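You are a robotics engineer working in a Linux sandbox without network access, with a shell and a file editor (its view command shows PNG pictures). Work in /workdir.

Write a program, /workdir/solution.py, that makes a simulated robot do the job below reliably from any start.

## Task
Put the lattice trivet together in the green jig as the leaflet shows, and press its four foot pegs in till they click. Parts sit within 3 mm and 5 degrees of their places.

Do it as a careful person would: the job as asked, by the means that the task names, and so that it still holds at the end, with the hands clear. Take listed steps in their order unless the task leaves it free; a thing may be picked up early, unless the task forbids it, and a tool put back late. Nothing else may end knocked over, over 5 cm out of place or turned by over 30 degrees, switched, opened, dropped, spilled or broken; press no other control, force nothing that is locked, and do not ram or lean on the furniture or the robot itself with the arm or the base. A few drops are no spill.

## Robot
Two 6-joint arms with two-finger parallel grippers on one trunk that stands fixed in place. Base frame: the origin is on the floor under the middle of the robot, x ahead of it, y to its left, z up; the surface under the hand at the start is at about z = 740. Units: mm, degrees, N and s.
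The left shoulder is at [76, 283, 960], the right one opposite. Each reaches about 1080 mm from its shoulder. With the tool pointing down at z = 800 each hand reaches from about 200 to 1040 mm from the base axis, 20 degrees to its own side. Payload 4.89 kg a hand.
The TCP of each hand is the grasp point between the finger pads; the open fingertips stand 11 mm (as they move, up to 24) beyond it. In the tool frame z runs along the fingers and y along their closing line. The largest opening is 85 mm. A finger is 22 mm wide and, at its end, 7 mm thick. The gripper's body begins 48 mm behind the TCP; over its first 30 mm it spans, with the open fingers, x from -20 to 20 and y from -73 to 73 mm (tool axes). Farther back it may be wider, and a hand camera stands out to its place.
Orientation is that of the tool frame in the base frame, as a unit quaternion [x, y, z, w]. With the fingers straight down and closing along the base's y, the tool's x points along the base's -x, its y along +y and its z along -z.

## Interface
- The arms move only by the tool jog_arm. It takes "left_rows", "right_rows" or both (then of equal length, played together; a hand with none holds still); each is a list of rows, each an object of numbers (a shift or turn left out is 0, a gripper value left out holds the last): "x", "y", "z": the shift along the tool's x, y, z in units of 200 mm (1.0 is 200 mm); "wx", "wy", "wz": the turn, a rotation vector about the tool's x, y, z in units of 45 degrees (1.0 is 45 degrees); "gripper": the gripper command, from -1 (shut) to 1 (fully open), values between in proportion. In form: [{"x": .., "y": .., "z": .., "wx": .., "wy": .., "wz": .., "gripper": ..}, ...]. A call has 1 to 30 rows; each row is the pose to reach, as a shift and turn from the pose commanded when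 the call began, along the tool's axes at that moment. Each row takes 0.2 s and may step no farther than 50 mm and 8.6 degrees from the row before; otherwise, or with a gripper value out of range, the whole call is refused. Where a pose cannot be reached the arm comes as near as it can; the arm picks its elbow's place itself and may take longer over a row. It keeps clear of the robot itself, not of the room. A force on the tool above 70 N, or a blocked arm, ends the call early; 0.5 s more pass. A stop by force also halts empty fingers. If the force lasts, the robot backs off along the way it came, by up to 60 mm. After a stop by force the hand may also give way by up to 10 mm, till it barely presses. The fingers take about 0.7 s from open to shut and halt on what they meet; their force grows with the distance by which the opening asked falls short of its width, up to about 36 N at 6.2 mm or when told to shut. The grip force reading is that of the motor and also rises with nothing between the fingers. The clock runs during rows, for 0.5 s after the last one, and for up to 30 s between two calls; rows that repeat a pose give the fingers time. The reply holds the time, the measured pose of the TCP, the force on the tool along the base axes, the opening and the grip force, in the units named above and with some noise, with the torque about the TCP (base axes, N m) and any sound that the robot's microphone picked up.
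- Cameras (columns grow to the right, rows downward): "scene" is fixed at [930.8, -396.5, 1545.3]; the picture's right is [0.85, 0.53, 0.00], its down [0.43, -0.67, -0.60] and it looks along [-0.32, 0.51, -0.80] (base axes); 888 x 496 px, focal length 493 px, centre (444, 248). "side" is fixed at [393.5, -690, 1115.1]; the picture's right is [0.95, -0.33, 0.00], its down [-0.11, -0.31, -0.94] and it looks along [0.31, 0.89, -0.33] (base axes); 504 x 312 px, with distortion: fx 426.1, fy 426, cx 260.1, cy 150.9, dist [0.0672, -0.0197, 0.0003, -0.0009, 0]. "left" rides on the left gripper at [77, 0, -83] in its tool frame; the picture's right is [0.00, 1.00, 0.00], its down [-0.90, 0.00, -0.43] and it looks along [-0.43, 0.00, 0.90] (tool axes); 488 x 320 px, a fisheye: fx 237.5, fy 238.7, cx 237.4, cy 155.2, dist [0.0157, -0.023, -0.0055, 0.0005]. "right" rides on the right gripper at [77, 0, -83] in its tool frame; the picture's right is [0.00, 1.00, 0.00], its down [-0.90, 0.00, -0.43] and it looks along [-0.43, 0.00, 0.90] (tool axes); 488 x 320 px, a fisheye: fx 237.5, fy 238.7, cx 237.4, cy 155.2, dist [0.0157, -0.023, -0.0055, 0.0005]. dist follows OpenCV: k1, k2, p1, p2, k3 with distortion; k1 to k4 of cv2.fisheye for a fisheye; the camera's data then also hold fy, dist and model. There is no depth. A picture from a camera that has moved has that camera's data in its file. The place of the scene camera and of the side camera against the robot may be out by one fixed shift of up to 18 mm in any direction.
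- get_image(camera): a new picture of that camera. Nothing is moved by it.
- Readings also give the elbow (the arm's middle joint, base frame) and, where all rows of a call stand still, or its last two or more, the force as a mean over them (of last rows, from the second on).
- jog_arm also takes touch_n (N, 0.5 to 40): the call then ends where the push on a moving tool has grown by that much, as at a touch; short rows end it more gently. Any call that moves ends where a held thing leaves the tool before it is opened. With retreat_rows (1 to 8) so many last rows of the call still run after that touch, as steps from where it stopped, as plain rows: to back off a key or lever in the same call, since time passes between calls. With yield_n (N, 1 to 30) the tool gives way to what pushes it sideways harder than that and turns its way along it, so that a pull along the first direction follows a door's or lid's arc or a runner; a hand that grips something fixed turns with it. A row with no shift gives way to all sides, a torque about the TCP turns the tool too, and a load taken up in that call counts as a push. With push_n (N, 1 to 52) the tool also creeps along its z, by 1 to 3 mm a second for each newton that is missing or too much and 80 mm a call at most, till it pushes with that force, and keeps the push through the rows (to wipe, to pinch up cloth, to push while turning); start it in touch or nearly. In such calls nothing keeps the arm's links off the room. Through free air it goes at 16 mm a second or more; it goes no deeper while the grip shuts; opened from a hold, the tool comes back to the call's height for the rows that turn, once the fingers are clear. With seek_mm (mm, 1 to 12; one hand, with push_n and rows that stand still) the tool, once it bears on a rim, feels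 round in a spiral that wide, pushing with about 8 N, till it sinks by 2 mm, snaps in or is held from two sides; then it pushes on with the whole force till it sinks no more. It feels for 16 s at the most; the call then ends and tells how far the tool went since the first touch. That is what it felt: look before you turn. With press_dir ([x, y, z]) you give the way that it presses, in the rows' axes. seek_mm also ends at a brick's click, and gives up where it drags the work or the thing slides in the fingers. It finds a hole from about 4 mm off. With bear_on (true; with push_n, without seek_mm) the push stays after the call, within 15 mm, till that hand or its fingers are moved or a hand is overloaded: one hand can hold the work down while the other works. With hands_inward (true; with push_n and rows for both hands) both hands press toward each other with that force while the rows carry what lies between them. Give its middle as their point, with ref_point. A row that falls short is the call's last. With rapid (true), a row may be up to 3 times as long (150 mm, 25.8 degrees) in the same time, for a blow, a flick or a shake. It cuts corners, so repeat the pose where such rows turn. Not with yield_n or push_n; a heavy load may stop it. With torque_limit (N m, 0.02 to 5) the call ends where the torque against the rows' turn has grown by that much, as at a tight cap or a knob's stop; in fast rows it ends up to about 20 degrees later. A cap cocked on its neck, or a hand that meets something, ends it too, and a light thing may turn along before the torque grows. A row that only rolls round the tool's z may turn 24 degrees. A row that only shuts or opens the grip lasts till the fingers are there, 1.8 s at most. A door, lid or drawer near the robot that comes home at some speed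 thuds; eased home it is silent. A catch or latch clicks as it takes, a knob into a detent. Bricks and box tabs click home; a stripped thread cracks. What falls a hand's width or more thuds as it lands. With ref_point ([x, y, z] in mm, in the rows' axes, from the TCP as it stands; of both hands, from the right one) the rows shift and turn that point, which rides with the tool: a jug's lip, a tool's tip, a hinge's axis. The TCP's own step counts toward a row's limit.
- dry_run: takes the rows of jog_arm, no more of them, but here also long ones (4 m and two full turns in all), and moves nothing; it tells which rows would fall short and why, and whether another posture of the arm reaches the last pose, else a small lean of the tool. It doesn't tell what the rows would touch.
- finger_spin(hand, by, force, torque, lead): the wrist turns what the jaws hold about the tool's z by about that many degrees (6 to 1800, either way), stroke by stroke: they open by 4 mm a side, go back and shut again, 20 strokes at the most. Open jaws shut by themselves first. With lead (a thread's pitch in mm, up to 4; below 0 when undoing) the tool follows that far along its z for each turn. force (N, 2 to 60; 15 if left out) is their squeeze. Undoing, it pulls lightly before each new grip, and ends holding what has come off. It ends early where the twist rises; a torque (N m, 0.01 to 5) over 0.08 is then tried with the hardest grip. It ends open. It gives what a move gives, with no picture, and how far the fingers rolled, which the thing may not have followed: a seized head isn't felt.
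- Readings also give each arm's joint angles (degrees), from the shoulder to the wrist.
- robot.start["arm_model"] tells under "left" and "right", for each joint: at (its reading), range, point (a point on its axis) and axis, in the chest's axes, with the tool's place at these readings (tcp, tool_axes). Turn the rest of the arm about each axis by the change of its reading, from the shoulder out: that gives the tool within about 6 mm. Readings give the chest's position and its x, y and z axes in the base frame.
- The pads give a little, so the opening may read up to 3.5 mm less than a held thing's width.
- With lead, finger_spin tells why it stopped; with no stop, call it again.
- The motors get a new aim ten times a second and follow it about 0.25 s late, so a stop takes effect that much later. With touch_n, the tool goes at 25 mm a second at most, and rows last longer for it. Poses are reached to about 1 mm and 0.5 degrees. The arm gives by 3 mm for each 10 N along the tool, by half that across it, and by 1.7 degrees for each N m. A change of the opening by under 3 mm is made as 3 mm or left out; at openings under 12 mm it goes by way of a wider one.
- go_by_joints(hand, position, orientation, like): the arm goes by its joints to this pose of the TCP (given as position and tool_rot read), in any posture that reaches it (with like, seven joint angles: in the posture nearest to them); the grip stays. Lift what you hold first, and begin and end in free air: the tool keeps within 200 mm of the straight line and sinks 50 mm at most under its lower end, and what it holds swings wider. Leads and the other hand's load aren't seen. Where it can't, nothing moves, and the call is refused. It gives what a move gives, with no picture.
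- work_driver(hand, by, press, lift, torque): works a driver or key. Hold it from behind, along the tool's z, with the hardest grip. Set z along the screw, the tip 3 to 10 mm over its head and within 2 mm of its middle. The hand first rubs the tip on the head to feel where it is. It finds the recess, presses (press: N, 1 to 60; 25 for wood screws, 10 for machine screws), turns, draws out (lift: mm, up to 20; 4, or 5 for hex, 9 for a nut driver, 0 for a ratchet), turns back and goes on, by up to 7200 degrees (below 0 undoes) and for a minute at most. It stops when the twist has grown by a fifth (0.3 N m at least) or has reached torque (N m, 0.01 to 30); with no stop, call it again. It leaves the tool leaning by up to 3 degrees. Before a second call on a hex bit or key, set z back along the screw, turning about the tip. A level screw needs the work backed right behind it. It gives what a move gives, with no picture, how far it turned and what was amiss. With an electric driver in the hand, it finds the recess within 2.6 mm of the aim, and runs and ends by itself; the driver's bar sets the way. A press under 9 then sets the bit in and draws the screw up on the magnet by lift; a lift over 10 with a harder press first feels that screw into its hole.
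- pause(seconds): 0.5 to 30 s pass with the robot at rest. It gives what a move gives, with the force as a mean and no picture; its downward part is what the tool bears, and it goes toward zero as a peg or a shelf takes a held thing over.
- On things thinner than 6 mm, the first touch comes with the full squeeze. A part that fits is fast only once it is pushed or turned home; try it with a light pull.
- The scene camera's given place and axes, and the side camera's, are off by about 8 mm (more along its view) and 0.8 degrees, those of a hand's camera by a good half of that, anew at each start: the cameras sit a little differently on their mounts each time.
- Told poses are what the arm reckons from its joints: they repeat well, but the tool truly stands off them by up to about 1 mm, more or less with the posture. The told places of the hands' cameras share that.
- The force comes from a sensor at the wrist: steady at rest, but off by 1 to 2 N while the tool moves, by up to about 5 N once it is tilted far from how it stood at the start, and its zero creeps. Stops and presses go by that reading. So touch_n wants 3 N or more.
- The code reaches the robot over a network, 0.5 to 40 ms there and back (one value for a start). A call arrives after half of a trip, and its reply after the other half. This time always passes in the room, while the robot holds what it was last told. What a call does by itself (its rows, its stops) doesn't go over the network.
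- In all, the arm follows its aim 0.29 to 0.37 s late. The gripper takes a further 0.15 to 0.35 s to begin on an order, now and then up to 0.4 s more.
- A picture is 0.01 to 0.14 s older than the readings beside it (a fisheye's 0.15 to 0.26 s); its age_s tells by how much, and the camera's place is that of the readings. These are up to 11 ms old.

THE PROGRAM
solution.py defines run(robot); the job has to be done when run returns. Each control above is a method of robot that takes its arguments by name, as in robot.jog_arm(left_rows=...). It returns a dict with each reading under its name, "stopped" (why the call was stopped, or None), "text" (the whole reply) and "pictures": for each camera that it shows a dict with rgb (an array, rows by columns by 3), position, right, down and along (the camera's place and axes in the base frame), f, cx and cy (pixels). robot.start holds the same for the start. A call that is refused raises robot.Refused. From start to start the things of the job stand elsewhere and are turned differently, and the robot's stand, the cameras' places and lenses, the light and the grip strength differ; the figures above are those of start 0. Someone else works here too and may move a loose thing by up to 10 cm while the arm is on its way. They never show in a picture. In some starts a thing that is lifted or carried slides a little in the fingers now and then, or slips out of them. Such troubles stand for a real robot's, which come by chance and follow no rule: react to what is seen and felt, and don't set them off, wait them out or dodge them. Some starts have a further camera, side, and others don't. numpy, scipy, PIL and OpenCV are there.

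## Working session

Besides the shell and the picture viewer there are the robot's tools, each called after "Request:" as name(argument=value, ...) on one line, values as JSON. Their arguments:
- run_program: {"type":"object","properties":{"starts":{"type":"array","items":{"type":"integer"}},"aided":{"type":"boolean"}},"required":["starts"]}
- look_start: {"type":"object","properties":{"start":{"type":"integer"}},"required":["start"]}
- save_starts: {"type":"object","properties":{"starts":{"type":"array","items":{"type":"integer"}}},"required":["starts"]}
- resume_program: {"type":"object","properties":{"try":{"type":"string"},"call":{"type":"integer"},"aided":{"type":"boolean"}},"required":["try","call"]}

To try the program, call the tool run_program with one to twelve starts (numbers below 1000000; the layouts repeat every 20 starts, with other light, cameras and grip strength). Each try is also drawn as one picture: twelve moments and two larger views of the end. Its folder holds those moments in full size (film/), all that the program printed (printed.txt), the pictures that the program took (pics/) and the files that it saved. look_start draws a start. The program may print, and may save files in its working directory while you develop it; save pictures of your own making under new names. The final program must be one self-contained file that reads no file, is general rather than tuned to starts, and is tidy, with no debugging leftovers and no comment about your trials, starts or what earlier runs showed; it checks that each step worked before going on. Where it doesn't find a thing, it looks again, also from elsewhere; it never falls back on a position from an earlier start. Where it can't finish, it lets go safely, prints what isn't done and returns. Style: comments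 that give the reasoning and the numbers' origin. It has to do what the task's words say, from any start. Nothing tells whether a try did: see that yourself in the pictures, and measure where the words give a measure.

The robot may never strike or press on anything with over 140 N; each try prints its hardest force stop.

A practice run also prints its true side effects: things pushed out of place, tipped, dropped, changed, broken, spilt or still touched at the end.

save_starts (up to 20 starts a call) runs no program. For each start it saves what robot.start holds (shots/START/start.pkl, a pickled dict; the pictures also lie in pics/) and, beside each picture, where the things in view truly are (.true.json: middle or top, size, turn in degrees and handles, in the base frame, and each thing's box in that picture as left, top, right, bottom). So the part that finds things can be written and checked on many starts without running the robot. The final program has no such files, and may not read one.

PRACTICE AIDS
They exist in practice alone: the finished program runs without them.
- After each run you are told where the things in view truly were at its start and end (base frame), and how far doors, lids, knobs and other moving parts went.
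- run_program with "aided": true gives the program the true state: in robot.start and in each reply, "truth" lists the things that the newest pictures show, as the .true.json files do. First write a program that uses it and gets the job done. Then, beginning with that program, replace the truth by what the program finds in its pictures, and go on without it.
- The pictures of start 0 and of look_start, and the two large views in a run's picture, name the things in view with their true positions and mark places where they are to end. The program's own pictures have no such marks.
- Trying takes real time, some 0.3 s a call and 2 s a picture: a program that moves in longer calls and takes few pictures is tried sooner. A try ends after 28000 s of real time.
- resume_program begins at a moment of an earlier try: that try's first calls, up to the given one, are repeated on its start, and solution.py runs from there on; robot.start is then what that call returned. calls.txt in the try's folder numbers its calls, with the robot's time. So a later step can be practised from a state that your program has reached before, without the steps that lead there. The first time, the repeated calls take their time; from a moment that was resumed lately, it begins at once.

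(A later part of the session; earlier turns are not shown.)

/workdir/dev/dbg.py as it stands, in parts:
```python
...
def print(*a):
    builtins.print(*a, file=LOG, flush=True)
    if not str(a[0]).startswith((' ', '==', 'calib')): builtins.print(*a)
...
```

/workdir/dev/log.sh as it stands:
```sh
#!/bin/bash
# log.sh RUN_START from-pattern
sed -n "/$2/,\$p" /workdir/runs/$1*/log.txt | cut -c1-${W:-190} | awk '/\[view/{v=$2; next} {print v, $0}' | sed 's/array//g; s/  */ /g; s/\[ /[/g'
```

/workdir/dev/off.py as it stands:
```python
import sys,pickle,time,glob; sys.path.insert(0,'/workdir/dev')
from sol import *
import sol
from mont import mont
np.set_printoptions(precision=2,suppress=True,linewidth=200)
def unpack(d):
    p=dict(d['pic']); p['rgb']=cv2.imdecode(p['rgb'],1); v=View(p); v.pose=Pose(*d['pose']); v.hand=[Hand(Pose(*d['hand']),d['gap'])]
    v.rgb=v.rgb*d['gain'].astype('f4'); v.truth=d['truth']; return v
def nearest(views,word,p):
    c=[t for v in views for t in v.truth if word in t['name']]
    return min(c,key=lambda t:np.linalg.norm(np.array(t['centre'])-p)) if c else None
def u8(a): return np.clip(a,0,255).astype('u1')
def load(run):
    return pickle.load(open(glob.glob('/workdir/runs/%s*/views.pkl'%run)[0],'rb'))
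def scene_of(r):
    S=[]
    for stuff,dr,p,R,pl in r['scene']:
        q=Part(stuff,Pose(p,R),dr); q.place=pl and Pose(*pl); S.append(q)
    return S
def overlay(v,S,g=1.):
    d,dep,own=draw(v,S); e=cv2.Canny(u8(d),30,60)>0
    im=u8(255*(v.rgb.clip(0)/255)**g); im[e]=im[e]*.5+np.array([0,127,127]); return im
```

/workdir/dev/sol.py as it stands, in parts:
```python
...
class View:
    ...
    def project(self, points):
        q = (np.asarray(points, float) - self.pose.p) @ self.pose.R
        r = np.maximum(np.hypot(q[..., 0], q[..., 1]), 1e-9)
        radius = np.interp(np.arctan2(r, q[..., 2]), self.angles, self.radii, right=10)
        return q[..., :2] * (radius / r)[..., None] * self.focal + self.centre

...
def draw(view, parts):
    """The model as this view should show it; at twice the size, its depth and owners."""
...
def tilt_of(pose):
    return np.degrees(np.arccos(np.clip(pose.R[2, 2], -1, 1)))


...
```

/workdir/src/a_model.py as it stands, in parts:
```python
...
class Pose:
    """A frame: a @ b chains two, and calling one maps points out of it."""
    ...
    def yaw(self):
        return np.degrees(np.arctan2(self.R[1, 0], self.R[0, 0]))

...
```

```bash
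cd /workdir; for s in 43 44 45 46 47 48 50 51 52; do echo "-- $s"; dev/log.sh 011_start$s '== foot peg' | grep -E 'pick|load|touch|wiggle|press|again|after' | cut -c1-150; done | head -250
```

```text
-- 43
57] pick right [-0.1 0. -0. ] [0. 0. 19.] 34 moved [2.1 -0.2 -0. -0. -0. -0.1] 0.77 @[155. -76. 1.] tilt 0 err [0.5 -0.4 -0.5] tt 0
58] load [0.7 0.1 0. ] [0. 0. 0.] 0.46 @[70. -69. 40.] tilt 0 err [0.9 -0.6 0.2] tt 0
59] load [-0.3 -0.2 -0. ] [-0. 0. 0.] 0.54 @[68. -69. 34.] tilt 0 err [0.6 -1. -1.1] tt 0
59] touch 0 4.4 4.4 of 7.5 [0.2 -0.1] 
59] press -1.4 0.0 [-3.3, -0.7, 17.4] None
60] peg after [-0.1 0.1 -1.7] 1.00 @[69. -69. 12.] tilt 0 err [-0.1 0.1 -0.6] tt 0
61] pick right [-0.2 0. 0. ] [0. 0. 19.] 34 moved [1.8 -0.2 -0. 0. -0. -0.2] 0.76 @[155. -26. 2.] tilt 0 err [0.5 -0.7 -0.5] tt 0
62] load [-0.6 0.1 -0. ] [0. -0. 0.] 0.69 @[-69. -70. 40.] tilt 0 err [-0.2 -0.6 -0.5] tt 1
63] load [-0. -0.1 -0. ] [-0. -0. 0.] 0.75 @[-69. -69. 34.] tilt 0 err [0. -0.5 -0.5] tt 1
63] touch 0 3.8 3.8 of 7.5 [-0.2 0.1] 
63] press -1.3 0.0 [-1.6, -0.3, 17.1] None
64] peg after [0.1 0.1 -0.6] 0.96 @[-69. -69. 13.] tilt 0 err [0.3 -0. 0.1] tt 0
65] pick left [-0.1 0. 0. ] [0. 0. 19.] 34 moved [0.4 0.1 -0. 0. -0. -0.1] 0.70 @[155. 74. 2.] tilt 0 err [0.6 -0. -0.5] tt 0
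66] load [-0.6 0.3 -0. ] [0. -0. -0.] 0.67 @[68. 70. 40.] tilt 0 err [0. 0. -0.2] tt 0
67] load [-0.1 0.1 -0. ] [-0. 0. 0.] 0.85 @[69. 69. 34.] tilt 0 err [-0.9 0. -0.4] tt 0
67] touch 0 3.6 3.2 of 7.5 [0.6 -0.3] 
67] press -2.3 0.0 [-4.5, 1.9, 15.8] None
68] peg after [0.1 -0.3 -0.7] 1.00 @[69. 69. 13.] tilt 0 err [0.2 0.4 0.4] tt 0
69] pick left [0.1 0. -0. ] [0. 0. 19.] 34 moved [0.8 -0.1 -0. -0. -0. 0.1] 0.81 @[155. 25. 1.] tilt 0 err [0.7 0.2 -0.5] tt 0
70] load [-0.9 0.1 -0. ] [0. -0. -0.] 0.70 @[-70. 69. 40.] tilt 0 err [-0.5 -0. -0.1] tt 0
71] load [-0. 0. -0.] [0. -0. 0.] 0.71 @[-69. 69. 34.] tilt 0 err [-0.7 0.2 -0.2] tt 0
71] touch 0 9.0 5.0 of 7.5 [-0.1 -0.1] 
71] press -1.3 0.0 [-3.2, -0.7, 14.6] None
72] peg after [0.1 0. -0.2] 0.98 @[-69. 69. 14.] tilt 0 err [-0.4 -0.1 0.2] tt 0
-- 44
41] pick right [-0.4 0. 0. ] [0. 0. 19.] 34 moved [0.3 0.8 -0. 0. -0. -0.4] 0.84 @[156. -75. 2.] tilt 0 err [-0.1 -0.1 -0.5] tt 0
42] load [0.3 -0.1 0. ] [-0. -0. 0.] 0.44 @[69. -69. 40.] tilt 0 err [0.7 0.2 -0.8] tt 1
43] load [-0.3 0. 0. ] [0. 0. 0.] 0.47 @[69. -69. 34.] tilt 0 err [0.2 -0.5 -0.2] tt 1
43] touch 0 4.0 3.2 of 7.5 [0.7 0.2] 
43] press -1.8 0.0 [-4.4, -2.8, 17.9] None
44] peg after [-0.1 -0. -1.5] 0.82 @[69. -69. 12.] tilt 0 err [-0.4 -0.4 -1. ] tt 0
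45] pick right [0.2 0. -0. ] [0. 0. 19.] 34 moved [0.3 0.1 -0. -0. -0. 0.2] 0.79 @[155. -26. 2.] tilt 0 err [-0.2 -0.1 -0.5] tt 0
46] load [-0.4 0.3 -0. ] [0. -0. -0.] 0.74 @[-69. -68. 40.] tilt 0 err [-0.6 0.3 -0.4] tt 0
47] load [-0.1 -0.1 -0. ] [0. -0. 0.] 0.71 @[-69. -69. 34.] tilt 0 err [-0.9 -0.4 -0.4] tt 1
47] touch 0 3.6 3.3 of 7.5 [0.4 0.3] 
47] press -1.9 0.0 [-1.7, -1.4, 18.0] None
48] peg after [-0. -0.2 -0.9] 0.81 @[-69. -69. 13.] tilt 0 err [-0.1 -0.8 -0.2] tt 0
49] pick left [0.1 0. 0. ] [0. 0. 19.] 34 moved [1.1 0.1 0. 0. -0. 0.1] 0.64 @[156. 75. 3.] tilt 0 err [0.8 0.3 0.2] tt 0
50] load [-0.9 -0.1 -0. ] [0. -0. 0.] 0.65 @[68. 69. 38.] tilt 0 err [0. -0.3 0. ] tt 0
51] load [-0.3 -0.1 0. ] [0. 0. -0.] 0.84 @[69. 69. 33.] tilt 1 err [-0.1 -0. -0.3] tt 0
51] touch 0 3.9 3.5 of 7.5 [-0.2 -0.2] 
51] press -2.0 0.0 [-2.8, 0.6, 16.3] None
52] peg after [0.1 -0. 0.4] 0.70 @[69. 69. 14.] tilt 0 err [-0.6 -0.2 2.4] tt 0
53] pick left [-0.2 0. 0. ] [0. 0. 19.] 34 moved [1.3 -0.6 0. 0. -0. -0.2] 0.68 @[156. 24. 1.] tilt 0 err [1. 0.1 0.2] tt 0
54] load [-1.5 0.3 -0. ] [-0. -0. -0.] 0.74 @[-70. 70. 41.] tilt 0 err [-0.9 -0.2 0.1] tt 1
55] load [-0. 0.1 -0. ] [-0. -0. -0.] 0.61 @[-69. 70. 34.] tilt 0 err [-0.2 0.3 -0.4] tt 1
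55] touch 0 4.3 4.0 of 7.5 [0.2 0.5] 
55] press -2.1 0.0 [-4.2, 3.0, 18.6] None
56] peg after [0.1 0.1 0.6] 0.73 @[-69. 69. 14.] tilt 0 err [-0.2 -0.2 1.8] tt 0
-- 45
50] pick right [-0.1 0. 0. ] [0. 0. 19.] 34 moved [2.6 -0.1 -0. 0. -0. -0.1] 0.91 @[155. -74. 1.] tilt 0 err [0.6 0.4 -0.3] tt 0
51] load [-3.9 -0.6 -4.4] [-0. 0. 0.] 0.78 @[65. -70. 36.] tilt 0 err [-4.1 -1. -5.1] tt 0
52] load [-2.4 -0.5 0.7] [-0. 3.3 0. ] 0.70 @[67. -69. 34.] tilt 4 err [-6.9 -0.9 -4.3] tt 0
52] touch 0 11.2 11.1 of 7.5 [0.4 0.3] 
52] wiggle 11.0 [0.7 0.2] 
52] wiggle 10.9 [0.3 0.5] 
53] load [-2.1 0.6 -0.4] [0. 0.6 -0. ] 0.57 @[66. -69. 34.] tilt 1 err [-8.2 -0.3 -5. ] tt 1
53] touch 1 10.9 10.7 of 7.5 [0.4 0.2] 
53] wiggle 10.7 [0.4 0.6] 
53] wiggle 10.7 [0.3 0.3] 
54] load [-2.2 0.2 -4. ] [0. -1.7 -0. ] 0.61 @[68. -69. 30.] tilt 2 err [-10.1 0.1 -9.3] tt 0
54] touch 2 7.4 7.3 of 7.5 [0.3 -0.2] 
54] press 15.5 0.0 [-4.8, -1.5, 25.4] None
54] press 15.3 0.0 [-3.0, -1.3, 18.2] None
54] press 15.1 0.0 [-5.1, -2.0, 34.4] None
55] peg after [0.3 -0.1 10.5] 0.27 @[69. -69. 24.] tilt 0 err [-10.3 0.1 -6.4] tt 0
55] the foot peg is 17 mm off its seat; trying again
62] pick right [0.1 1. -0.7] [0. 0. 19.] 34 moved [0.9 0.5 -0. 0. -0. 0.1] 0.49 @[80. -68. 30.] tilt 1 err [0.1 0.9 -1.1] tt 0
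63] load [1. 0.3 0. ] [0. 0. 0.] 0.46 @[70. -69. 40.] tilt 0 err [1.9 0.7 -0.9] tt 1
64] load [-1.4 -0.2 -0. ] [-0. -0. 0.] 0.68 @[67. -69. 33.] tilt 0 err [-0. 0.3 -0.9] tt 1
64] touch 0 8.4 4.5 of 7.5 [0.2 0.1] 
64] press -1.5 0.0 [-3.2, -1.5, 15.4] None
65] peg after [0. 0.1 -1.1] 0.95 @[69. -69. 13.] tilt 0 err [-0.5 0.6 -0.7] tt 0
66] pick right [0. 0. 0.] [0. 0. 19.] 34 moved [1.6 0.1 -0. 0. -0. 0. ] 0.91 @[154. -26. 2.] tilt 0 err [0.3 0.4 -0.3] tt 0
67] load [-0.7 0.3 -0. ] [0. -0. -0.] 0.74 @[-70. -69. 40.] tilt 1 err [-0.6 -0.1 0.2] tt 1
68] load [-0.1 -0.1 -0. ] [0. -0. 0.] 0.67 @[-69. -69. 35.] tilt 1 err [-0.8 0.3 -0.5] tt 1
68] touch 0 8.8 5.5 of 7.5 [-0.9 0.4] 
68] press -1.5 0.0 [-3.2, -2.4, 19.3] None
69] peg after [-0. 0.3 -1.3] 1.00 @[-69. -69. 12.] tilt 0 err [-0.9 0.5 -0.1] tt 0
70] pick left [-0.4 0. 0. ] [0. 0. 19.] 34 moved [2.3 0. -0. 0. -0. -0.4] 0.69 @[156. 74. 4.] tilt 0 err [1.4 -0.1 0.8] tt 0
71] load [-1.6 -0.3 -0. ] [-0. -0. 0.] 0.80 @[66. 70. 37.] tilt 0 err [0.2 -0.4 0.9] tt 0
72] load [-0.2 0.1 -0. ] [0. 0. 0.] 0.76 @[69. 69. 34.] tilt 0 err [-0.5 -0.1 0.7] tt 0
72] touch 0 4.1 3.8 of 7.5 [0.1 -0.3] 
72] press -2.2 0.0 [-3.7, 2.4, 17.7] None
73] peg after [0. 0.1 -1.3] 1.00 @[69. 69. 13.] tilt 0 err [-0.2 -0.1 1.2] tt 0
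74] pick left [0.2 0. 0. ] [0. 0. 19.] 34 moved [0.3 0.1 -0. 0. -0. 0.2] 0.86 @[154. 25. 1.] tilt 0 err [0.8 0.1 0.8] tt 0
75] load [-0.3 -0. -0. ] [-0. -0. 0.] 0.55 @[-69. 69. 41.] tilt 0 err [-0.4 0. 0.1] tt 0
76] load [0.1 -0.1 -0. ] [-0. -0. 0.] 0.75 @[-69. 69. 33.] tilt 0 err [0. 0.2 0.2] tt 0
76] touch 0 8.1 4.1 of 7.5 [-0.1 0.1] 
76] press -2.7 0.0 [-4.3, -1.0, 17.2] None
77] peg after [0. 0.2 -1.1] 0.96 @[-69. 69. 13.] tilt 0 err [-0.1 -0. 1.1] tt 0
-- 46
41] pick right [-0.3 0. 0. ] [0. 0. 19.] 34 moved [0.7 0.4 -0. 0. -0. -0.3] 0.84 @[154. -75. 1.] tilt 0 err [0.7 0. 0.5] tt 0
42] load [-4.3 -0. -5.6] [-0. -4. 0.] 0.65 @[65. -69. 35.] tilt 4 err [-3.8 0.1 -5.3] tt 1
43] load [0. -0.1 -0. ] [-0. -0. -0.] 0.39 @[68. -70. 34.] tilt 0 err [-3.4 -0.2 -4.6] tt 4
43] touch 0 10.0 9.9 of 7.5 [0.6 0.6] 
43] wiggle 9.4 [0.9 0.3] 
43] wiggle 9.1 [0.5 0.5] 
44] load [7.8 -0. 0.8] [0. 1. 0.] 0.72 @[77. -69. 34.] tilt 1 err [4.3 -0.5 -5.3] tt 0
44] touch 1 10.2 10.1 of 7.5 [0.6 0.3] 
44] wiggle 9.4 [0.6 0.3] 
44] wiggle 8.6 [0.7 0.2] 
45] load [0.8 -0.2 -0. ] [-0. -0. -0.] 0.84 @[71. -69. 33.] tilt 0 err [5.5 -0. -6.8] tt 9
45] touch 2 8.6 8.5 of 7.5 [-0. 0.2] 
45] wiggle 8.0 [1. 0.1] 
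45] wiggle 6.8 [0.6 0. ] 
45] press -14.0 0.0 [-3.9, -2.1, 17.3] None
45] press -14.0 0.0 [-2.3, 0.2, 19.0] None
45] press -14.0 0.0 [-4.0, -1.2, 16.8] None
46] peg after [-0. -0. 7.7] 0.25 @[69. -69. 22.] tilt 0 err [-56.6 0.6 19.2] tt 60
46] the foot peg is 8 mm off its seat; trying again
53] pick right [-7.9 -17. -0. ] [2.1 22.9 11.5] 34 moved [1.5 -0.8 1.5 0.2 1.9 0.8] 0.40 @[126. -70. 1.] tilt 67 err [0.7 -0.4 -1.9] tt 60
53] the foot peg is not where it was; trying again
60] pick right [-13. -19. 0.] [2.2 20.6 9.5] 34 moved [1. -0.4 0.8 -0.1 -1.1 -0.4] 0.46 @[126. -68. 4.] tilt 69 err [0.1 1.7 1.2] tt 60
61] load [0.6 -1. 0. ] [-0. -0. 0.1] 0.71 @[126. -69. 28.] tilt 69 err [0. -0.2 0.7] tt 59
62] load [0.5 0. 0. ] [-0. 0. 0.] 0.83 @[70. -69. 41.] tilt 0 err [-0.1 0.2 1.2] tt 11
63] load [-0.2 0.1 -0. ] [-0. -0. 0.] 0.68 @[69. -69. 34.] tilt 0 err [-0.7 -0.3 1.2] tt 11
63] touch 0 16.7 16.3 of 10.4 [-0.4 0.5] 
63] wiggle 15.2 [-0.1 0.5] 
63] wiggle 14.3 [-0. 0.6] 
64] load [1. 0.9 -0. ] [0. -0. -0.1] 0.86 @[69. -68. 35.] tilt 0 err [0.7 0. -0.4] tt 9
64] touch 1 15.3 15.0 of 11.1 [0.2 0.3] 
64] wiggle 9.0 [0. 0.5] 
64] press 3.0 0.0 [2.3, -2.2, 14.6] None
64] press -1.8 0.0 [-4.5, -2.4, 20.3] None
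65] peg after [0. 0.1 -1. ] 1.00 @[69. -69. 13.] tilt 0 err [-0.7 0. 0.8] tt 0
66] pick right [0.2 0. -0. ] [0. 0. 19.] 34 moved [0. 0. -0. -0. -0. 0.2] 0.95 @[154. -26. 2.] tilt 0 err [0.7 0.1 0.5] tt 0
67] load [-0.6 -0.1 -0. ] [0. -0. 0.] 0.65 @[-70. -69. 40.] tilt 0 err [0.1 -0.2 0.7] tt 1
68] load [-0.2 0.1 -0. ] [0. -0. -0.] 0.68 @[-70. -69. 34.] tilt 0 err [-0.1 0.4 0.1] tt 1
68] touch 0 4.2 4.2 of 7.5 [0. 0.6] 
68] press -1.9 0.0 [-4.2, -2.9, 16.7] None
69] peg after [0.1 0.2 -1. ] 0.99 @[-69. -69. 13.] tilt 0 err [-0.5 0.2 0.5] tt 1
70] pick left [-0.1 0. 0. ] [0. 0. 19.] 34 moved [1.8 0. 0. 0. -0. -0.1] 0.67 @[154. 73. 2.] tilt 0 err [0.5 -1. -0.3] tt 0
71] load [0.7 0.1 0. ] [-0. 0. -0.] 0.47 @[70. 70. 39.] tilt 0 err [0.7 -0.7 -0.1] tt 1
72] load [-1.4 -0. -0.1] [-0. -0. 0.] 0.77 @[67. 69. 33.] tilt 1 err [-0.7 -1.1 0. ] tt 0
72] touch 0 3.5 3.5 of 7.5 [-0.3 -0.1] 
72] press -1.8 0.0 [-5.6, 2.4, 17.1] None
73] peg after [0.1 -0.2 -1.1] 0.99 @[69. 69. 13.] tilt 0 err [-0.8 -1.1 -0.3] tt 0
74] pick left [0.1 0. 0. ] [0. 0. 19.] 34 moved [0.7 0.1 -0. 0. -0. 0.1] 0.75 @[154. 24. 2.] tilt 0 err [0.5 -0.8 -0.3] tt 0
75] load [-1. 0. -0.] [-0. -0. 0.] 0.68 @[-70. 69. 40.] tilt 0 err [0.1 -0.8 -0.3] tt 0
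76] load [-0. -0. -0.] [-0. -0. 0.] 0.71 @[-69. 69. 34.] tilt 0 err [-0.8 -0.9 -0.5] tt 0
76] touch 0 8.1 3.8 of 7.5 [-0.3 -0.4] 
76] press -1.6 0.0 [-3.5, 1.4, 17.3] None
77] peg after [0.1 -0.1 -1.1] 1.00 @[-69. 69. 13.] tilt 0 err [-1. -0.5 0.2] tt 0
-- 47
45] pick right [-0.5 0. 0. ] [0. 0. 19.] 34 moved [0.8 0.5 -0. 0. -0. -0.5] 0.79 @[155. -76. 2.] tilt 0 err [0.9 0.3 -0.3] tt 0
46] load [2.9 -0.1 1. ] [-0. 7. 0.] 0.67 @[71. -69. 41.] tilt 7 err [2.5 0.5 0. ] tt 1
47] load [-1.4 0. -0. ] [-0. -0. -0.] 0.53 @[68. -69. 33.] tilt 0 err [1.3 -0.3 0.9] tt 7
47] touch 0 9.3 6.7 of 7.5 [0.4 0.2] 
47] press -1.7 0.0 [-3.5, -2.1, 15.8] None
48] peg after [-0. 0.2 -1.4] 0.87 @[69. -69. 12.] tilt 0 err [-0. -0.2 -0.1] tt 0
49] pick right [-0.2 0. 0. ] [0. 0. 19.] 34 moved [0.3 0.4 -0. 0. -0. -0.2] 0.73 @[155. -26. 1.] tilt 0 err [0.8 0.3 -0.3] tt 0
50] load [-0.8 0. -0. ] [0. -0. 0.] 0.72 @[-70. -69. 40.] tilt 0 err [0.3 0.2 -0.8] tt 0
51] load [-0. -0.1 -0. ] [-0. -0. 0.] 0.65 @[-69. -69. 34.] tilt 0 err [-0.1 -0.2 -0.6] tt 0
51] touch 0 4.3 4.2 of 7.5 [-0.1 0.2] 
51] press -0.7 0.0 [-3.6, -0.9, 14.9] None
52] peg after [0.1 0.2 -0.6] 0.95 @[-69. -69. 13.] tilt 0 err [0.3 -0.4 0.3] tt 0
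53] pick left [0.1 0. -0. ] [0. 0. 19.] 34 moved [0.7 0.1 -0. -0. -0. 0.1] 0.68 @[155. 74. 2.] tilt 0 err [0.5 0.6 0.1] tt 0
54] load [-0.6 -0.1 -0. ] [-0. -0. 0.] 0.57 @[70. 69. 38.] tilt 1 err [0.2 -0.1 -0.5] tt 2
55] load [0. 0.1 -0. ] [-0. -0. -0.] 0.69 @[69. 69. 33.] tilt 0 err [0.1 1. -0.7] tt 2
55] touch 0 7.5 3.6 of 7.5 [0.5 0.4] 
55] press -2.4 0.0 [-3.8, 0.3, 16.7] None
56] peg after [0.1 0. -0.6] 0.82 @[69. 69. 13.] tilt 0 err [-0.9 1. 1.1] tt 0
57] pick left [0. 0. -0.] [0. 0. 19.] 34 moved [1.1 0.2 0. -0. -0. 0. ] 0.79 @[155. 24. 1.] tilt 0 err [0.7 0.8 0.1] tt 0
58] load [-1.1 -0.1 -0. ] [0. -0. 0.] 0.70 @[-71. 69. 40.] tilt 1 err [-0.8 0.2 0. ] tt 0
59] load [0. -0.1 -0. ] [-0. -0. 0.] 0.69 @[-69. 69. 34.] tilt 0 err [-0.6 -0. -0.4] tt 0
59] touch 0 3.9 3.7 of 7.5 [-0.1 -0.4] 
59] press -2.2 0.0 [-2.7, 0.6, 16.5] None
60] peg after [0.2 0. 0.3] 0.76 @[-69. 69. 14.] tilt 0 err [-0.6 0.7 1.4] tt 0
-- 48
46] pick right [-0.1 0. 0. ] [0. 0. 19.] 34 moved [0.3 0.3 -0. 0. -0. -0.1] 0.61 @[154. -74. 2.] tilt 0 err [0.6 0. -0.1] tt 0
47] load [0.4 0.2 0. ] [0. 0. 0.] 0.48 @[69. -70. 39.] tilt 0 err [1.1 0. 0.3] tt 0
48] load [-0.2 -0.1 -0. ] [-0. 0. 0.] 0.53 @[69. -70. 34.] tilt 0 err [0.8 -0.2 0.4] tt 0
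48] touch 0 8.4 4.6 of 7.5 [0.2 0. ] 
48] press -2.1 0.0 [-1.0, -3.2, 17.1] None
49] peg after [-0. -0.2 -1.6] 0.82 @[69. -69. 12.] tilt 0 err [0.1 -0.5 -0.1] tt 0
50] pick right [-0.2 0. -0. ] [0. 0. 19.] 34 moved [0.2 -0.2 -0. -0. -0. -0.2] 0.66 @[154. -24. 1.] tilt 0 err [0.6 -0.2 -0.1] tt 0
51] load [-0.9 0.1 -0. ] [-0. -0. 0.] 0.71 @[-70. -68. 40.] tilt 0 err [0.1 -0.5 -0.2] tt 0
52] load [-0.1 0. -0. ] [0. -0. 0.] 0.69 @[-69. -69. 34.] tilt 0 err [-0.8 -0.3 0.1] tt 0
52] touch 0 7.9 3.9 of 7.5 [-0.1 -0.1] 
52] press -2.3 0.0 [-3.3, -1.8, 17.2] None
53] peg after [0. 0. -1.3] 0.84 @[-69. -69. 12.] tilt 0 err [-0.6 -0.4 0.1] tt 0
54] pick left [0.3 0. -0. ] [0. 0. 19.] 34 moved [1.3 0.2 -0. -0. -0. 0.3] 0.74 @[153. 77. 2.] tilt 0 err [0.8 -0.1 -0.1] tt 0
55] load [-1.2 -0.1 -0. ] [-0. -0. 0.] 0.60 @[69. 67. 40.] tilt 0 err [-0.8 -0.3 -0.4] tt 0
56] load [0.1 0.2 -0. ] [-0. -0. -0.] 0.72 @[69. 69. 34.] tilt 0 err [-1.1 0.2 -0.3] tt 0
56] touch 0 3.6 3.5 of 7.5 [0.1 -0.1] 
56] press -1.9 0.0 [-3.2, 1.9, 17.8] None
57] peg after [0.1 -0.2 -0.9] 0.88 @[69. 69. 13.] tilt 0 err [-0.7 0. 0.4] tt 0
58] pick left [0.1 0. -0. ] [0. 0. 19.] 34 moved [0.8 0.2 -0. -0. -0. 0.1] 0.74 @[154. 26. 1.] tilt 0 err [0.6 0.1 -0.1] tt 0
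59] load [-1. -0. -0.] [0. -0. 0.] 0.65 @[-70. 68. 40.] tilt 0 err [-0.7 -0.4 -0.5] tt 1
60] load [0. 0.1 -0. ] [0. -0. -0.] 0.62 @[-69. 69. 34.] tilt 0 err [-0.6 0.2 -0.2] tt 1
60] touch 0 4.1 4.1 of 7.5 [-0. -0.1] 
60] press -1.7 0.0 [-2.9, 2.0, 16.5] None
61] peg after [0.1 -0.1 -0.8] 0.90 @[-69. 69. 13.] tilt 0 err [-1. 0.4 0.2] tt 0
-- 50
65] pick right [-0. 0. -0.] [0. 0. 19.] 34 moved [1. 0.5 -0. -0. -0. -0. ] 0.74 @[154. -74. 1.] tilt 0 err [1.4 -0.5 0.5] tt 0
66] load [0.4 -0.2 -0. ] [-0. -0. 0.] 0.50 @[70. -69. 40.] tilt 0 err [1.8 -0.4 -0.1] tt 0
67] load [-0.3 -0.1 0. ] [-0. 0. 0.] 0.50 @[68. -69. 34.] tilt 0 err [1. -0.3 0.5] tt 0
67] touch 0 3.9 3.8 of 7.5 [0.3 0. ] 
67] press -2.3 0.0 [-1.8, -0.8, 16.6] None
68] peg after [-0. -0. -1.8] 0.97 @[69. -69. 12.] tilt 0 err [0.8 -1.1 0. ] tt 0
69] pick right [-0.3 0. 0. ] [0. 0. 19.] 34 moved [1.1 0.2 -0. 0. -0. -0.3] 0.72 @[154. -25. 2.] tilt 0 err [1.3 -0.7 0.5] tt 0
70] load [-1. 0.1 -0. ] [0. -0. 0.] 0.70 @[-70. -69. 40.] tilt 0 err [0.3 -0.2 1.2] tt 0
71] load [-0. -0.1 -0. ] [0. -0. 0.] 0.82 @[-69. -69. 33.] tilt 0 err [0.2 -1. 1. ] tt 1
71] touch 0 4.2 4.1 of 7.5 [-0.4 -0. ] 
71] press -2.0 0.0 [-3.8, -2.2, 18.0] None
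72] peg after [0. -0. -1.2] 0.92 @[-69. -69. 13.] tilt 0 err [0.6 -0.4 0.7] tt 0
73] pick left [0.2 0. -0. ] [0. 0. 19.] 34 moved [1.7 0.1 -0. -0. -0. 0.2] 0.79 @[154. 77. 2.] tilt 0 err [1.5 0.4 0. ] tt 0
74] load [-0.8 -0.3 -0. ] [-0. 0. 0.] 0.60 @[69. 69. 40.] tilt 0 err [0.1 -0. 0.4] tt 3
75] load [-0.1 0.1 0. ] [-0. 0. 0.] 0.63 @[69. 70. 34.] tilt 0 err [0.2 0.3 0. ] tt 2
75] touch 0 8.0 4.0 of 7.5 [0.5 -0.2] 
75] press -1.9 0.0 [-3.6, 0.3, 16.4] None
76] peg after [0.1 -0.2 -1. ] 0.99 @[69. 69. 13.] tilt 0 err [-0.2 0. 0.6] tt 0
77] pick right [-0.3 0. -0. ] [0. 0. 19.] 34 moved [2.8 -0.5 0. -0. -0. -0.3] 0.59 @[155. 26. 1.] tilt 0 err [1.9 -0.4 0. ] tt 0
78] load [-1.1 -0.3 -0. ] [-0. -0. 0.] 0.77 @[-72. 70. 40.] tilt 1 err [0.8 -1.3 -0.5] tt 1
79] load [0. -0. -0.] [-0. -0. 0.] 0.73 @[-69. 70. 33.] tilt 0 err [1.3 -0.5 -0.5] tt 0
79] touch 0 7.7 3.7 of 7.5 [-0.4 0.2] 
79] press -2.4 0.0 [-1.7, -2.5, 15.6] None
80] peg after [-0. 0.2 -1.3] 0.84 @[-69. 69. 13.] tilt 0 err [1.3 -0.8 0.3] tt 0
-- 51
55] pick left [-0.2 10. 0. ] [-3.6 -0. 20.2] 34 moved [0.4 -0.5 -0. 0. -0. -0.2] 0.71 @[155. -76. 1.] tilt 0 err [0.5 -0.1 0.1] tt 0
56] load [0.7 0. 0. ] [-0. 0. -0.] 0.85 @[70. -69. 40.] tilt 0 err [1.1 -0.1 -0.1] tt 0
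57] load [0.3 -0.1 0. ] [-0. 0. -0.] 0.58 @[69. -69. 34.] tilt 0 err [1.1 0.1 -0.1] tt 0
57] touch 0 3.2 3.1 of 7.5 [0.6 0.3] 
57] press -1.8 0.0 [-1.5, 0.9, 15.8] None
58] peg after [-0. -0.1 -1.6] 0.99 @[69. -69. 12.] tilt 0 err [-0.5 -0.9 0.4] tt 0
59] pick left [0.1 10. -0. ] [-3.6 0. 20.2] 34 moved [0.8 -1.3 -0. -0. -0. 0.1] 0.64 @[156. -25. 1.] tilt 0 err [1. -0.4 0.1] tt 0
60] load [-1. -0.3 -0.1] [0. -0. 0.] 0.75 @[-70. -70. 40.] tilt 0 err [-0.4 0.4 -0.1] tt 1
61] load [-0.1 0. -0. ] [0. -0. 0.] 0.70 @[-69. -69. 34.] tilt 0 err [-0.9 -0.5 -0.3] tt 1
61] touch 0 3.3 3.3 of 7.5 [0.2 0.1] 
61] press -1.7 0.0 [-1.2, 0.8, 17.1] None
62] peg after [-0.1 -0.1 -1.7] 0.97 @[-69. -69. 12.] tilt 0 err [-0.4 0.3 0.1] tt 0
63] pick left [-0.3 0. -0. ] [0. 0. 19.] 34 moved [1.5 -0.5 -0. -0. -0. -0.3] 0.66 @[155. 74. 2.] tilt 0 err [0.4 -0.4 0.4] tt 0
64] load [-1. -0.4 -0. ] [-0. -0. 0.] 0.74 @[66. 70. 39.] tilt 0 err [-0.6 -1.1 -0. ] tt 0
65] load [-0.1 0. -0. ] [0. -0. 0.] 0.88 @[68. 69. 34.] tilt 0 err [-1.1 -0.6 -0.2] tt 0
65] touch 0 3.7 3.7 of 7.5 [-0.1 -0.1] 
65] press -1.7 0.0 [-2.7, 0.8, 16.3] None
66] peg after [0. 0.1 -1.1] 0.95 @[69. 69. 13.] tilt 0 err [-0.4 -0.5 0.9] tt 0
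67] pick left [0. 0. -0.] [0. 0. 19.] 34 moved [0.4 0.2 -0. -0. -0. 0. ] 0.74 @[155. 25. 2.] tilt 0 err [0.4 -0.3 0.4] tt 0
68] load [-0.9 0. -0. ] [0. -0. -0.] 0.68 @[-70. 68. 40.] tilt 0 err [-0.1 -0.2 0.1] tt 0
69] load [-0. 0. -0.] [0. -0. -0.] 0.67 @[-69. 68. 34.] tilt 0 err [-0.5 0.5 0.2] tt 0
69] touch 0 3.6 3.6 of 7.5 [-0.3 -0. ] 
69] press -1.6 0.0 [-2.9, 0.6, 16.3] None
70] peg after [0. -0.1 -1.1] 0.93 @[-69. 69. 13.] tilt 0 err [-0.4 -0.8 0.2] tt 0
-- 52
53] pick left [0.4 10. -0. ] [-3.6 0. 20.2] 34 moved [1.7 -0.7 -0. -0. -0. 0.4] 0.75 @[156. -75. 1.] tilt 0 err [1.2 0.9 -0.4] tt 0
54] load [-0.4 1. -0. ] [0. -0. -0.] 0.70 @[69. -68. 40.] tilt 0 err [1.2 1.2 -0.8] tt 3
55] load [0.3 0.1 -0. ] [0. 0. 0.] 0.42 @[70. -70. 34.] tilt 0 err [1. 0.5 -0.8] tt 3
55] touch 0 5.4 5.4 of 7.5 [0.2 -0.3] 
```

```bash
cd /workdir; cat dev/mont.py; cat dev/t11.py; cat > dev/t13.py <<'E'
from off import *
ims=[]
for run,ids in (('011_start41',[55,56]),('011_start49',[48,49]),('011_start45',[51,52]),('011_start46',[42,43])):
    R=load(run)
    for i in ids[:1]:
        r=R[i]; v=unpack(r['view']); S=scene_of(r)
        peg=[p for p in S if p.stuff=='peg'][0]
        uv=v.project(v.hand[0].pose((0,0,19))).astype(int)
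        c=lambda im: cv2.resize(im[uv[1]-50:uv[1]+60,uv[0]-60:uv[0]+60],None,fx=4,fy=4,interpolation=cv2.INTER_CUBIC)
        ims+=[c(u8(v.rgb)),c(u8(draw(v,S)[0]))]
im=np.vstack([np.hstack(ims[0::2]),np.hstack(ims[1::2])])
cv2.imwrite('/workdir/pics/a.png',im[...,::-1])
E
cd dev; python3 t13.py
```

```text
import numpy as np, cv2
def mont(ims, cols, out, scale=1, labels=None):
    h,w=ims[0].shape[:2]; h=int(h*scale); w=int(w*scale)
    rows=(len(ims)+cols-1)//cols
    M=np.zeros((rows*h,cols*w,3),np.uint8)
    for i,im in enumerate(ims):
        if im.ndim==2: im=np.dstack([im]*3)
        t=cv2.resize(np.ascontiguousarray(im),(w,h),interpolation=cv2.INTER_CUBIC if scale>1 else cv2.INTER_AREA)
        if labels is not None: cv2.putText(t,str(labels[i]),(3,14),0,0.45,(255,255,0),1)
        M[i//cols*h:(i//cols+1)*h,i%cols*w:(i%cols+1)*w]=t
    cv2.imwrite(out,M[...,::-1])
from off import *
R=load('010_start21')
for i in (52,53,55,56,58,59,61,69,77,78):
    r=R[i]; v=unpack(r['view']); S=scene_of(r); n=len(S)-12; p=S[n+r['load']]; T=v.hand[0].pose
    first={53:52,56:55,59:58}.get(i,i)
    seated=[q for q in S if q.place]; fit([v],S,S[0],(3,3,1,.3,.3,1),(4,2),riders=seated)
    g=T@Pose(*R[first]['held']); out=''
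    A=T.R if i<62 else np.c_[-g.R[:,2],T.R[:,1],np.cross(-g.R[:,2],T.R[:,1])]
    for dx in (-6,-4,-2,0,2,4,6):
        p.pose=Pose(g.p+A[:,0]*dx,g.R); s=fit([v],S,p,(1,1,0,.3,0,.3),(3,2),axes=A); out+=' %.1f:%.2f'%((p.pose.p-g.p)@A[:,0],s)
    p.pose=g; s=fit([v],S,p,(2,1,2,.3,5,.3),(4,2),axes=A)
    print(i,out,'| free',(p.pose.p-g.p)@A,turn_of(p.pose.R@g.R.T)@A[:,1],'%.2f'%s)
```

View /workdir/pics/a.png

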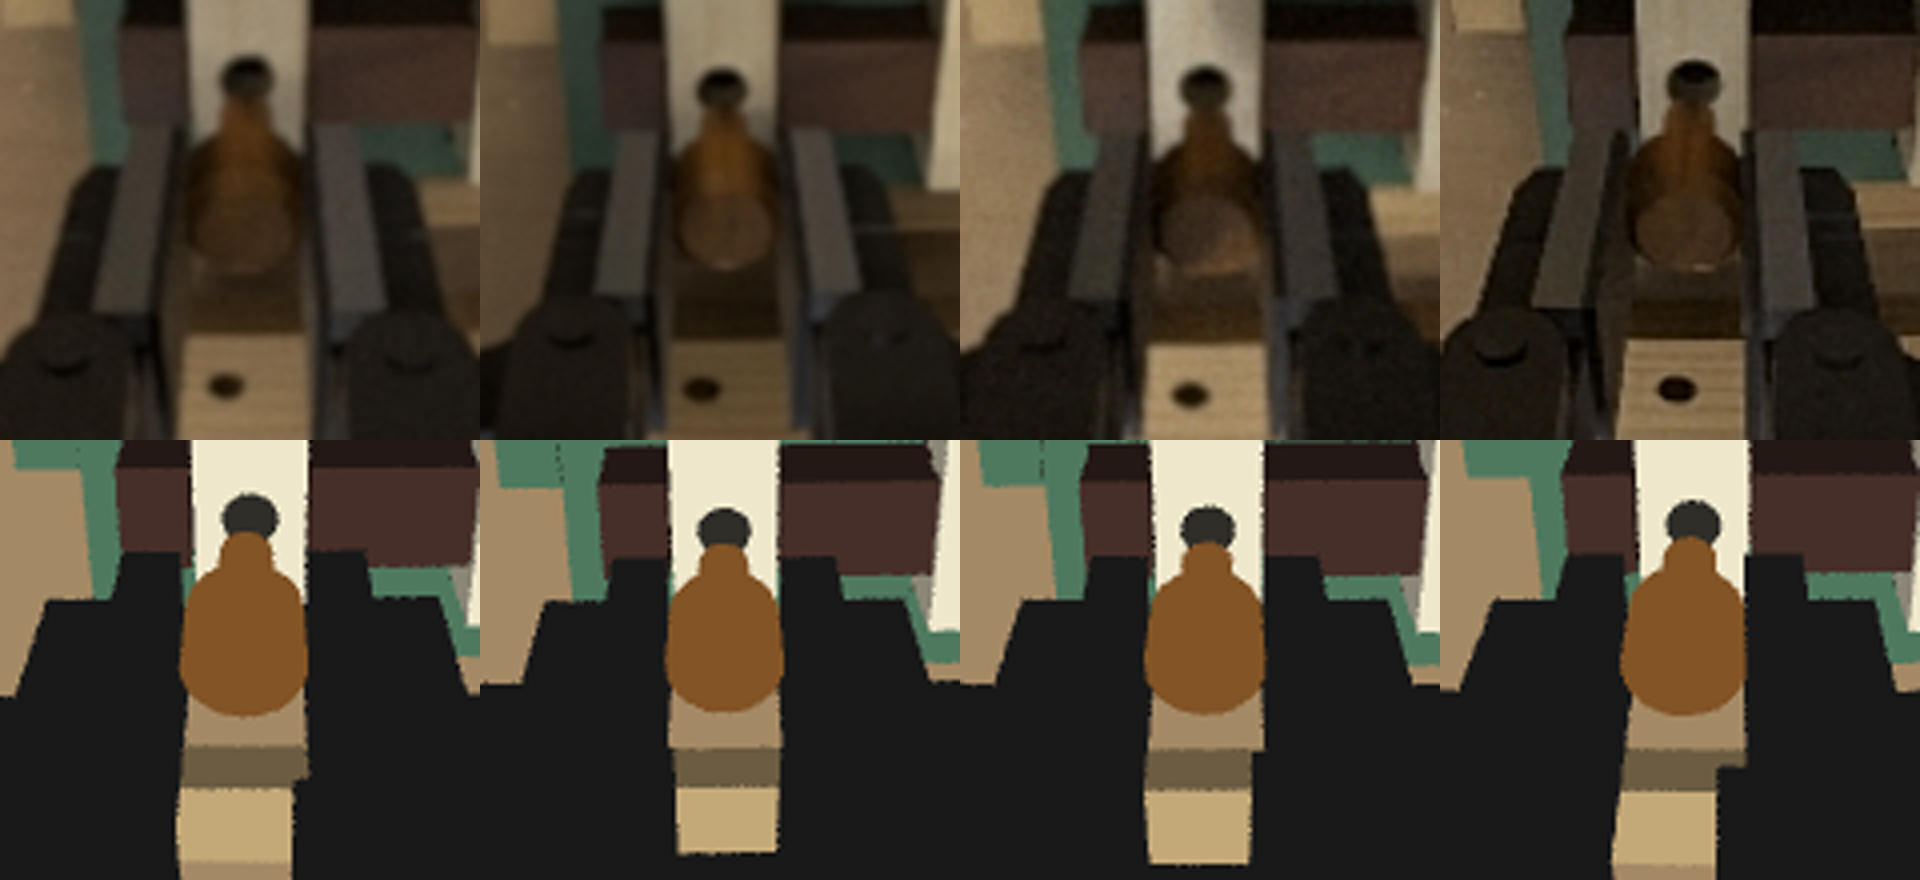

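```bash
cd /workdir; for s in 41 49 50 51; do echo "-- $s"; dev/log.sh 011_start$s '==' | grep -B7 -A1 'slid too far' | grep -vE 'jig|route|mates' | cut -c1-150; done
```

```text
-- 41
30] free [-0.1 0. 1.1] -1.4 1.00 gap 18.0
30] load [-0.5 0. 0. ] [0. -0. -0.] 0.98 @[-2. 23. 35.] tilt 0 err [-1. 0.2 -0.2] tt 0
31] free [0.2 0.1 1.3] -1.7 1.00 gap 18.0
31] load [0.2 0.1 1.3] [-0. -1.7 0.1] 1.00 @[-0. 24. 30.] tilt 2 err [-0.7 -0.1 1. ] tt 0
31] the plain maple slat has slid too far in the fingers; trying again
--
39] free [-0. 0. 1.] -1.2 0.99 gap 18.0
39] load [-0.6 0. 0. ] [0. -0. -0.] 0.97 @[-2. -23. 35.] tilt 0 err [-0.2 0.2 -0.7] tt 0
40] free [0.3 -0. 0.9] -0.9 1.00 gap 18.0
40] load [-0.2 -0. 0. ] [0. -0. -0.] 0.99 @[-1. -22. 29.] tilt 0 err [-0.3 0.3 -0.8] tt 0
40] the plain maple slat has slid too far in the fingers; trying again
40] put down [0.2 -0.1 0.1] [-0. -23. 29.]
-- 49
25] == plain walnut slat [23. 0.] time 212.3
26] pick left [-90.7 0. 0. ] [0. 0. 22.] 36 moved [-1.4 0.4 0. 0. -0. -0. ] 0.58 @[105. 246. -3.] tilt 0 err [0.5 1.4 0.4] tt 0
26] grip 18.0 [0.2 -0. 21.9] force 23.3
27] free [-0.5 0.1 2.1] 0.8 0.47 gap 18.0
27] load [-0.5 0.1 2.1] [0.1 0.8 -0. ] 0.47 @[23. 2. 22.] tilt 1 err [0.3 1.6 2.6] tt 0
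27] the plain walnut slat has slid too far in the fingers; trying again
-- 50
40] free [1.3 -0.1 0.7] -2.1 0.99 gap 17.8
40] load [1.3 -0.1 0.7] [0. -2.1 -0.4] 0.99 @[0. 24. 37.] tilt 2 err [2.2 -0.5 1.1] tt 0
41] free [1. -0. 0.3] -0.4 1.00 gap 17.8
41] load [0.9 -0. 0. ] [-0. -0. 0.] 1.00 @[0. 24. 29.] tilt 0 err [3.3 -1.1 1.4] tt 2
41] the plain maple slat has slid too far in the fingers; trying again
41] put down [0.4 -2.2 -0.3] [1. 23. 29.]
--
48] pick right [0.2 10.3 -0.5] [-3.8 0. 21.7] 36 moved [-1.2 0.6 0. 0. -0. 0.2] 0.96 @[-3. 24. 14.] tilt 1 err [0.4 -1.1 -0.1] tt 0
48] grip 17.8 [-0.3 -0. 22. ] force 20.4
49] free [0.1 -0.2 0.6] 0.7 0.96 gap 17.8
49] load [0.4 -0.3 0. ] [0. 0. -0.2] 0.95 @[0. 22. 36.] tilt 0 err [0.6 -0.3 -0.7] tt 0
49] the plain maple slat has slid too far in the fingers; trying again
49] put down [0. 10. -0.2] [1. 22. 36.]
-- 51
30] free [-0.5 -0. 0.1] -0.5 1.00 gap 18.0
30] load [-0.9 -0. -0. ] [0. -0. 0.2] 1.00 @[-1. 23. 35.] tilt 0 err [-0.9 -0.3 0.3] tt 0
31] free [-1.3 -0. 0.1] -0.4 1.00 gap 18.0
31] load [-1.4 -0. -0. ] [0. -0. 0.] 1.00 @[-1. 23. 30.] tilt 0 err [-2.1 -0.2 0.3] tt 0
31] the plain maple slat has slid too far in the fingers; trying again
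--
36] free [-0.5 -0.1 -0.4] -1.0 1.00 gap 18.0
36] load [-1.1 -0.1 -0. ] [-0. -0. 0.3] 1.00 @[-1. 23. 34.] tilt 0 err [-0.5 0. 1.2] tt 0
37] free [-0.4 0. -0.5] -1.0 1.00 gap 18.0
37] load [-1.2 0. -0. ] [-0. -0. 0.] 1.00 @[-1. 23. 29.] tilt 0 err [-1.6 -0.2 1. ] tt 0
37] the plain maple slat has slid too far in the fingers; trying again
--
47] pick right [87.7 10. 0. ] [-3.8 0. 21.7] 36 moved [0.6 -0.5 -0. 0. 0. -0.1] 0.98 @[48. -245. -4.] tilt 0 err [0.4 0.2 0.6] tt 0
47] grip 18.0 [-0.4 -0. 21.9] force 33.2
48] free [-0.2 -0.1 1.8] -0.3 0.91 gap 18.0
48] load [-0.2 -0.1 1.8] [0. -0.3 -0.1] 0.91 @[-0. 69. 37.] tilt 0 err [0.1 0. 2.5] tt 0
48] the drilled maple slat has slid too far in the fingers; trying again
48] put down [0. 9.9 -0.2] [-1. 69. 37.]
```

```bash
cd /workdir; cat runs/011_start41/printed.txt | cut -c1-220 | head -40; python3 - <<'E'
import sys; sys.path.insert(0,'dev')
from off import *
R=load('011_start41'); print(R[20]['view']['truth'][:3])
E
```

```text
the plain maple slat has slid too far in the fingers; trying again
the plain maple slat has slid too far in the fingers; trying again
the foot peg is 8 mm off its seat; trying again
gave up a peg part was not found
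[{'name': 'drilled walnut slat', 'centre': [584.0, 20.0, 777.0], 'size': [180.0, 18.0, 20.0], 'yaw': -90.0, 'tilt': 0, 'foot_top_z': [767.0, 787.0]}, {'name': 'drilled maple slat', 'centre': [702.0, -225.0, 769.0], 'size': [180.0, 18.0, 20.0], 'yaw': -92.0, 'tilt': 0, 'foot_top_z': [759.0, 779.0]}, {'name': 'plain walnut slat', 'centre': [590.0, 265.0, 769.0], 'size': [180.0, 18.0, 20.0], 'yaw': -89.0, 'tilt': 0, 'foot_top_z': [759.0, 779.0]}]
```

```bash
cd /workdir/dev; cat > t14.py <<'E'
from off import *
import os
for d in sorted(glob.glob('/workdir/runs/0*/views.pkl')):
    run=d.split('/')[-2]; R=pickle.load(open(d,'rb')); prev=None; out=[]
    for i,r in enumerate(R):
        if 'load' not in r: break
        if r['load'] is None: prev=None; continue
        T=Pose(*r['view']['hand']); H=Pose(*r['held'])
        n=len([s for s in r['scene'] if s[0] in('jig','board','rack')]); stuff=r['scene'][n+r['load']][0]
        if prev is None: prev=H
        me=(T@prev); p=me.p-(me.R[:,2]*8 if stuff=='peg' else 0)
        c=[t for t in (r['view']['truth'] or []) if stuff in t['name']]
        if not c: continue
        t=min(c,key=lambda t:np.linalg.norm(t['centre']-p))
        e=(np.array(t['centre'])-p)
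        if np.abs(e).max()>2.2 or (t['tilt']>2 and tilt_of(me)<3): out.append('   %d %s world %s tool %s tilt %s yaw %s (mine %.0f %.0f) gap %.1f'%(i,stuff,e,e@T.R,t['tilt'],t['yaw'],tilt_of(me),me.yaw(),r['view']['gap']))
    print(run,len(R)); print('\n'.join(out))
E
python3 t14.py
```

```text
009_start21 40

009_start22 26

010_start21 81
   78 peg world [-0.56 -0.11 -0.8 ] tool [ 0.73 -0.54  0.38] tilt 4 yaw -161.0 (mine 0 30) gap 15.5
   79 peg world [-0.06 -0.48 -0.64] tool [ 0.24 -0.29  0.71] tilt 4 yaw -161.0 (mine 0 30) gap 15.5
010_start22 60
   44 walnut world [ -4.96 -13.56  18.29] tool [ 16.07  -0.33 -16.88] tilt 15 yaw -93.0 (mine 163 86) gap 18.0
011_start40 26

011_start41 136

011_start43 73

011_start44 57

011_start45 78
   23 walnut world [-0.78  0.34 -2.57] tool [-0.36  0.76  2.58] tilt 0 yaw -89.0 (mine 0 -89) gap 18.0
   24 walnut world [-0.66 -0.12 -2.27] tool [0.12 0.67 2.27] tilt 0 yaw -90.0 (mine 0 -90) gap 18.0
011_start46 78
   62 peg world [ 0.37 -1.14 -0.14] tool [-0.21 -1.09  0.46] tilt 11 yaw -79.0 (mine 0 90) gap 15.8
   63 peg world [ 0.97 -0.64 -0.34] tool [-0.41 -0.54  1.  ] tilt 11 yaw -79.0 (mine 0 90) gap 15.8
   64 peg world [-0.02 -0.06  2.17] tool [-1.66 -0.05 -1.41] tilt 9 yaw -85.0 (mine 0 90) gap 15.5
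011_start47 61

011_start48 62
   25 walnut world [-0.58  0.52  3.27] tool [-0.15  0.11 -3.35] tilt 10 yaw -89.0 (mine 10 -89) gap 18.0
   26 walnut world [-0.24  0.46  2.9 ] tool [-0.42  0.24 -2.9 ] tilt 1 yaw -90.0 (mine 1 -90) gap 18.0
   27 walnut world [0.16 0.36 2.6 ] tool [-0.33 -0.15 -2.6 ] tilt 1 yaw -90.0 (mine 1 -90) gap 18.0
011_start49 178
   38 maple world [-0.45  0.04 -3.38] tool [0.44 0.05 3.39] tilt 0 yaw 180.0 (mine 0 180) gap 18.0
   39 maple world [-0.86 -0.06 -3.49] tool [ 0.74 -0.05  3.51] tilt 2 yaw 180.0 (mine 2 180) gap 18.0
   40 maple world [-0.44  0.54 -3.19] tool [0.31 0.55 3.2 ] tilt 0 yaw 180.0 (mine 2 180) gap 18.0
   50 peg world [-0.38  0.01  0.41] tool [ 0.39  0.01 -0.4 ] tilt 3 yaw -89.0 (mine 1 0) gap 15.8
011_start50 81
   74 peg world [-0.93 -0.24 -0.41] tool [ 0.93 -0.23  0.42] tilt 3 yaw -90.0 (mine 0 0) gap 16.4
   79 peg world [-2.42  0.21  0.5 ] tool [ 2.42  0.2  -0.48] tilt 0 yaw -90.0 (mine 0 0) gap 16.1
011_start51 71

011_start52 69
   54 peg world [-1.59 -0.12  0.82] tool [ 1.42 -0.14 -1.08] tilt 3 yaw -91.0 (mine 0 0) gap 16.4
   55 peg world [-1.2   0.63  0.81] tool [ 1.05  0.61 -1.01] tilt 3 yaw -91.0 (mine 0 -0) gap 16.4
```

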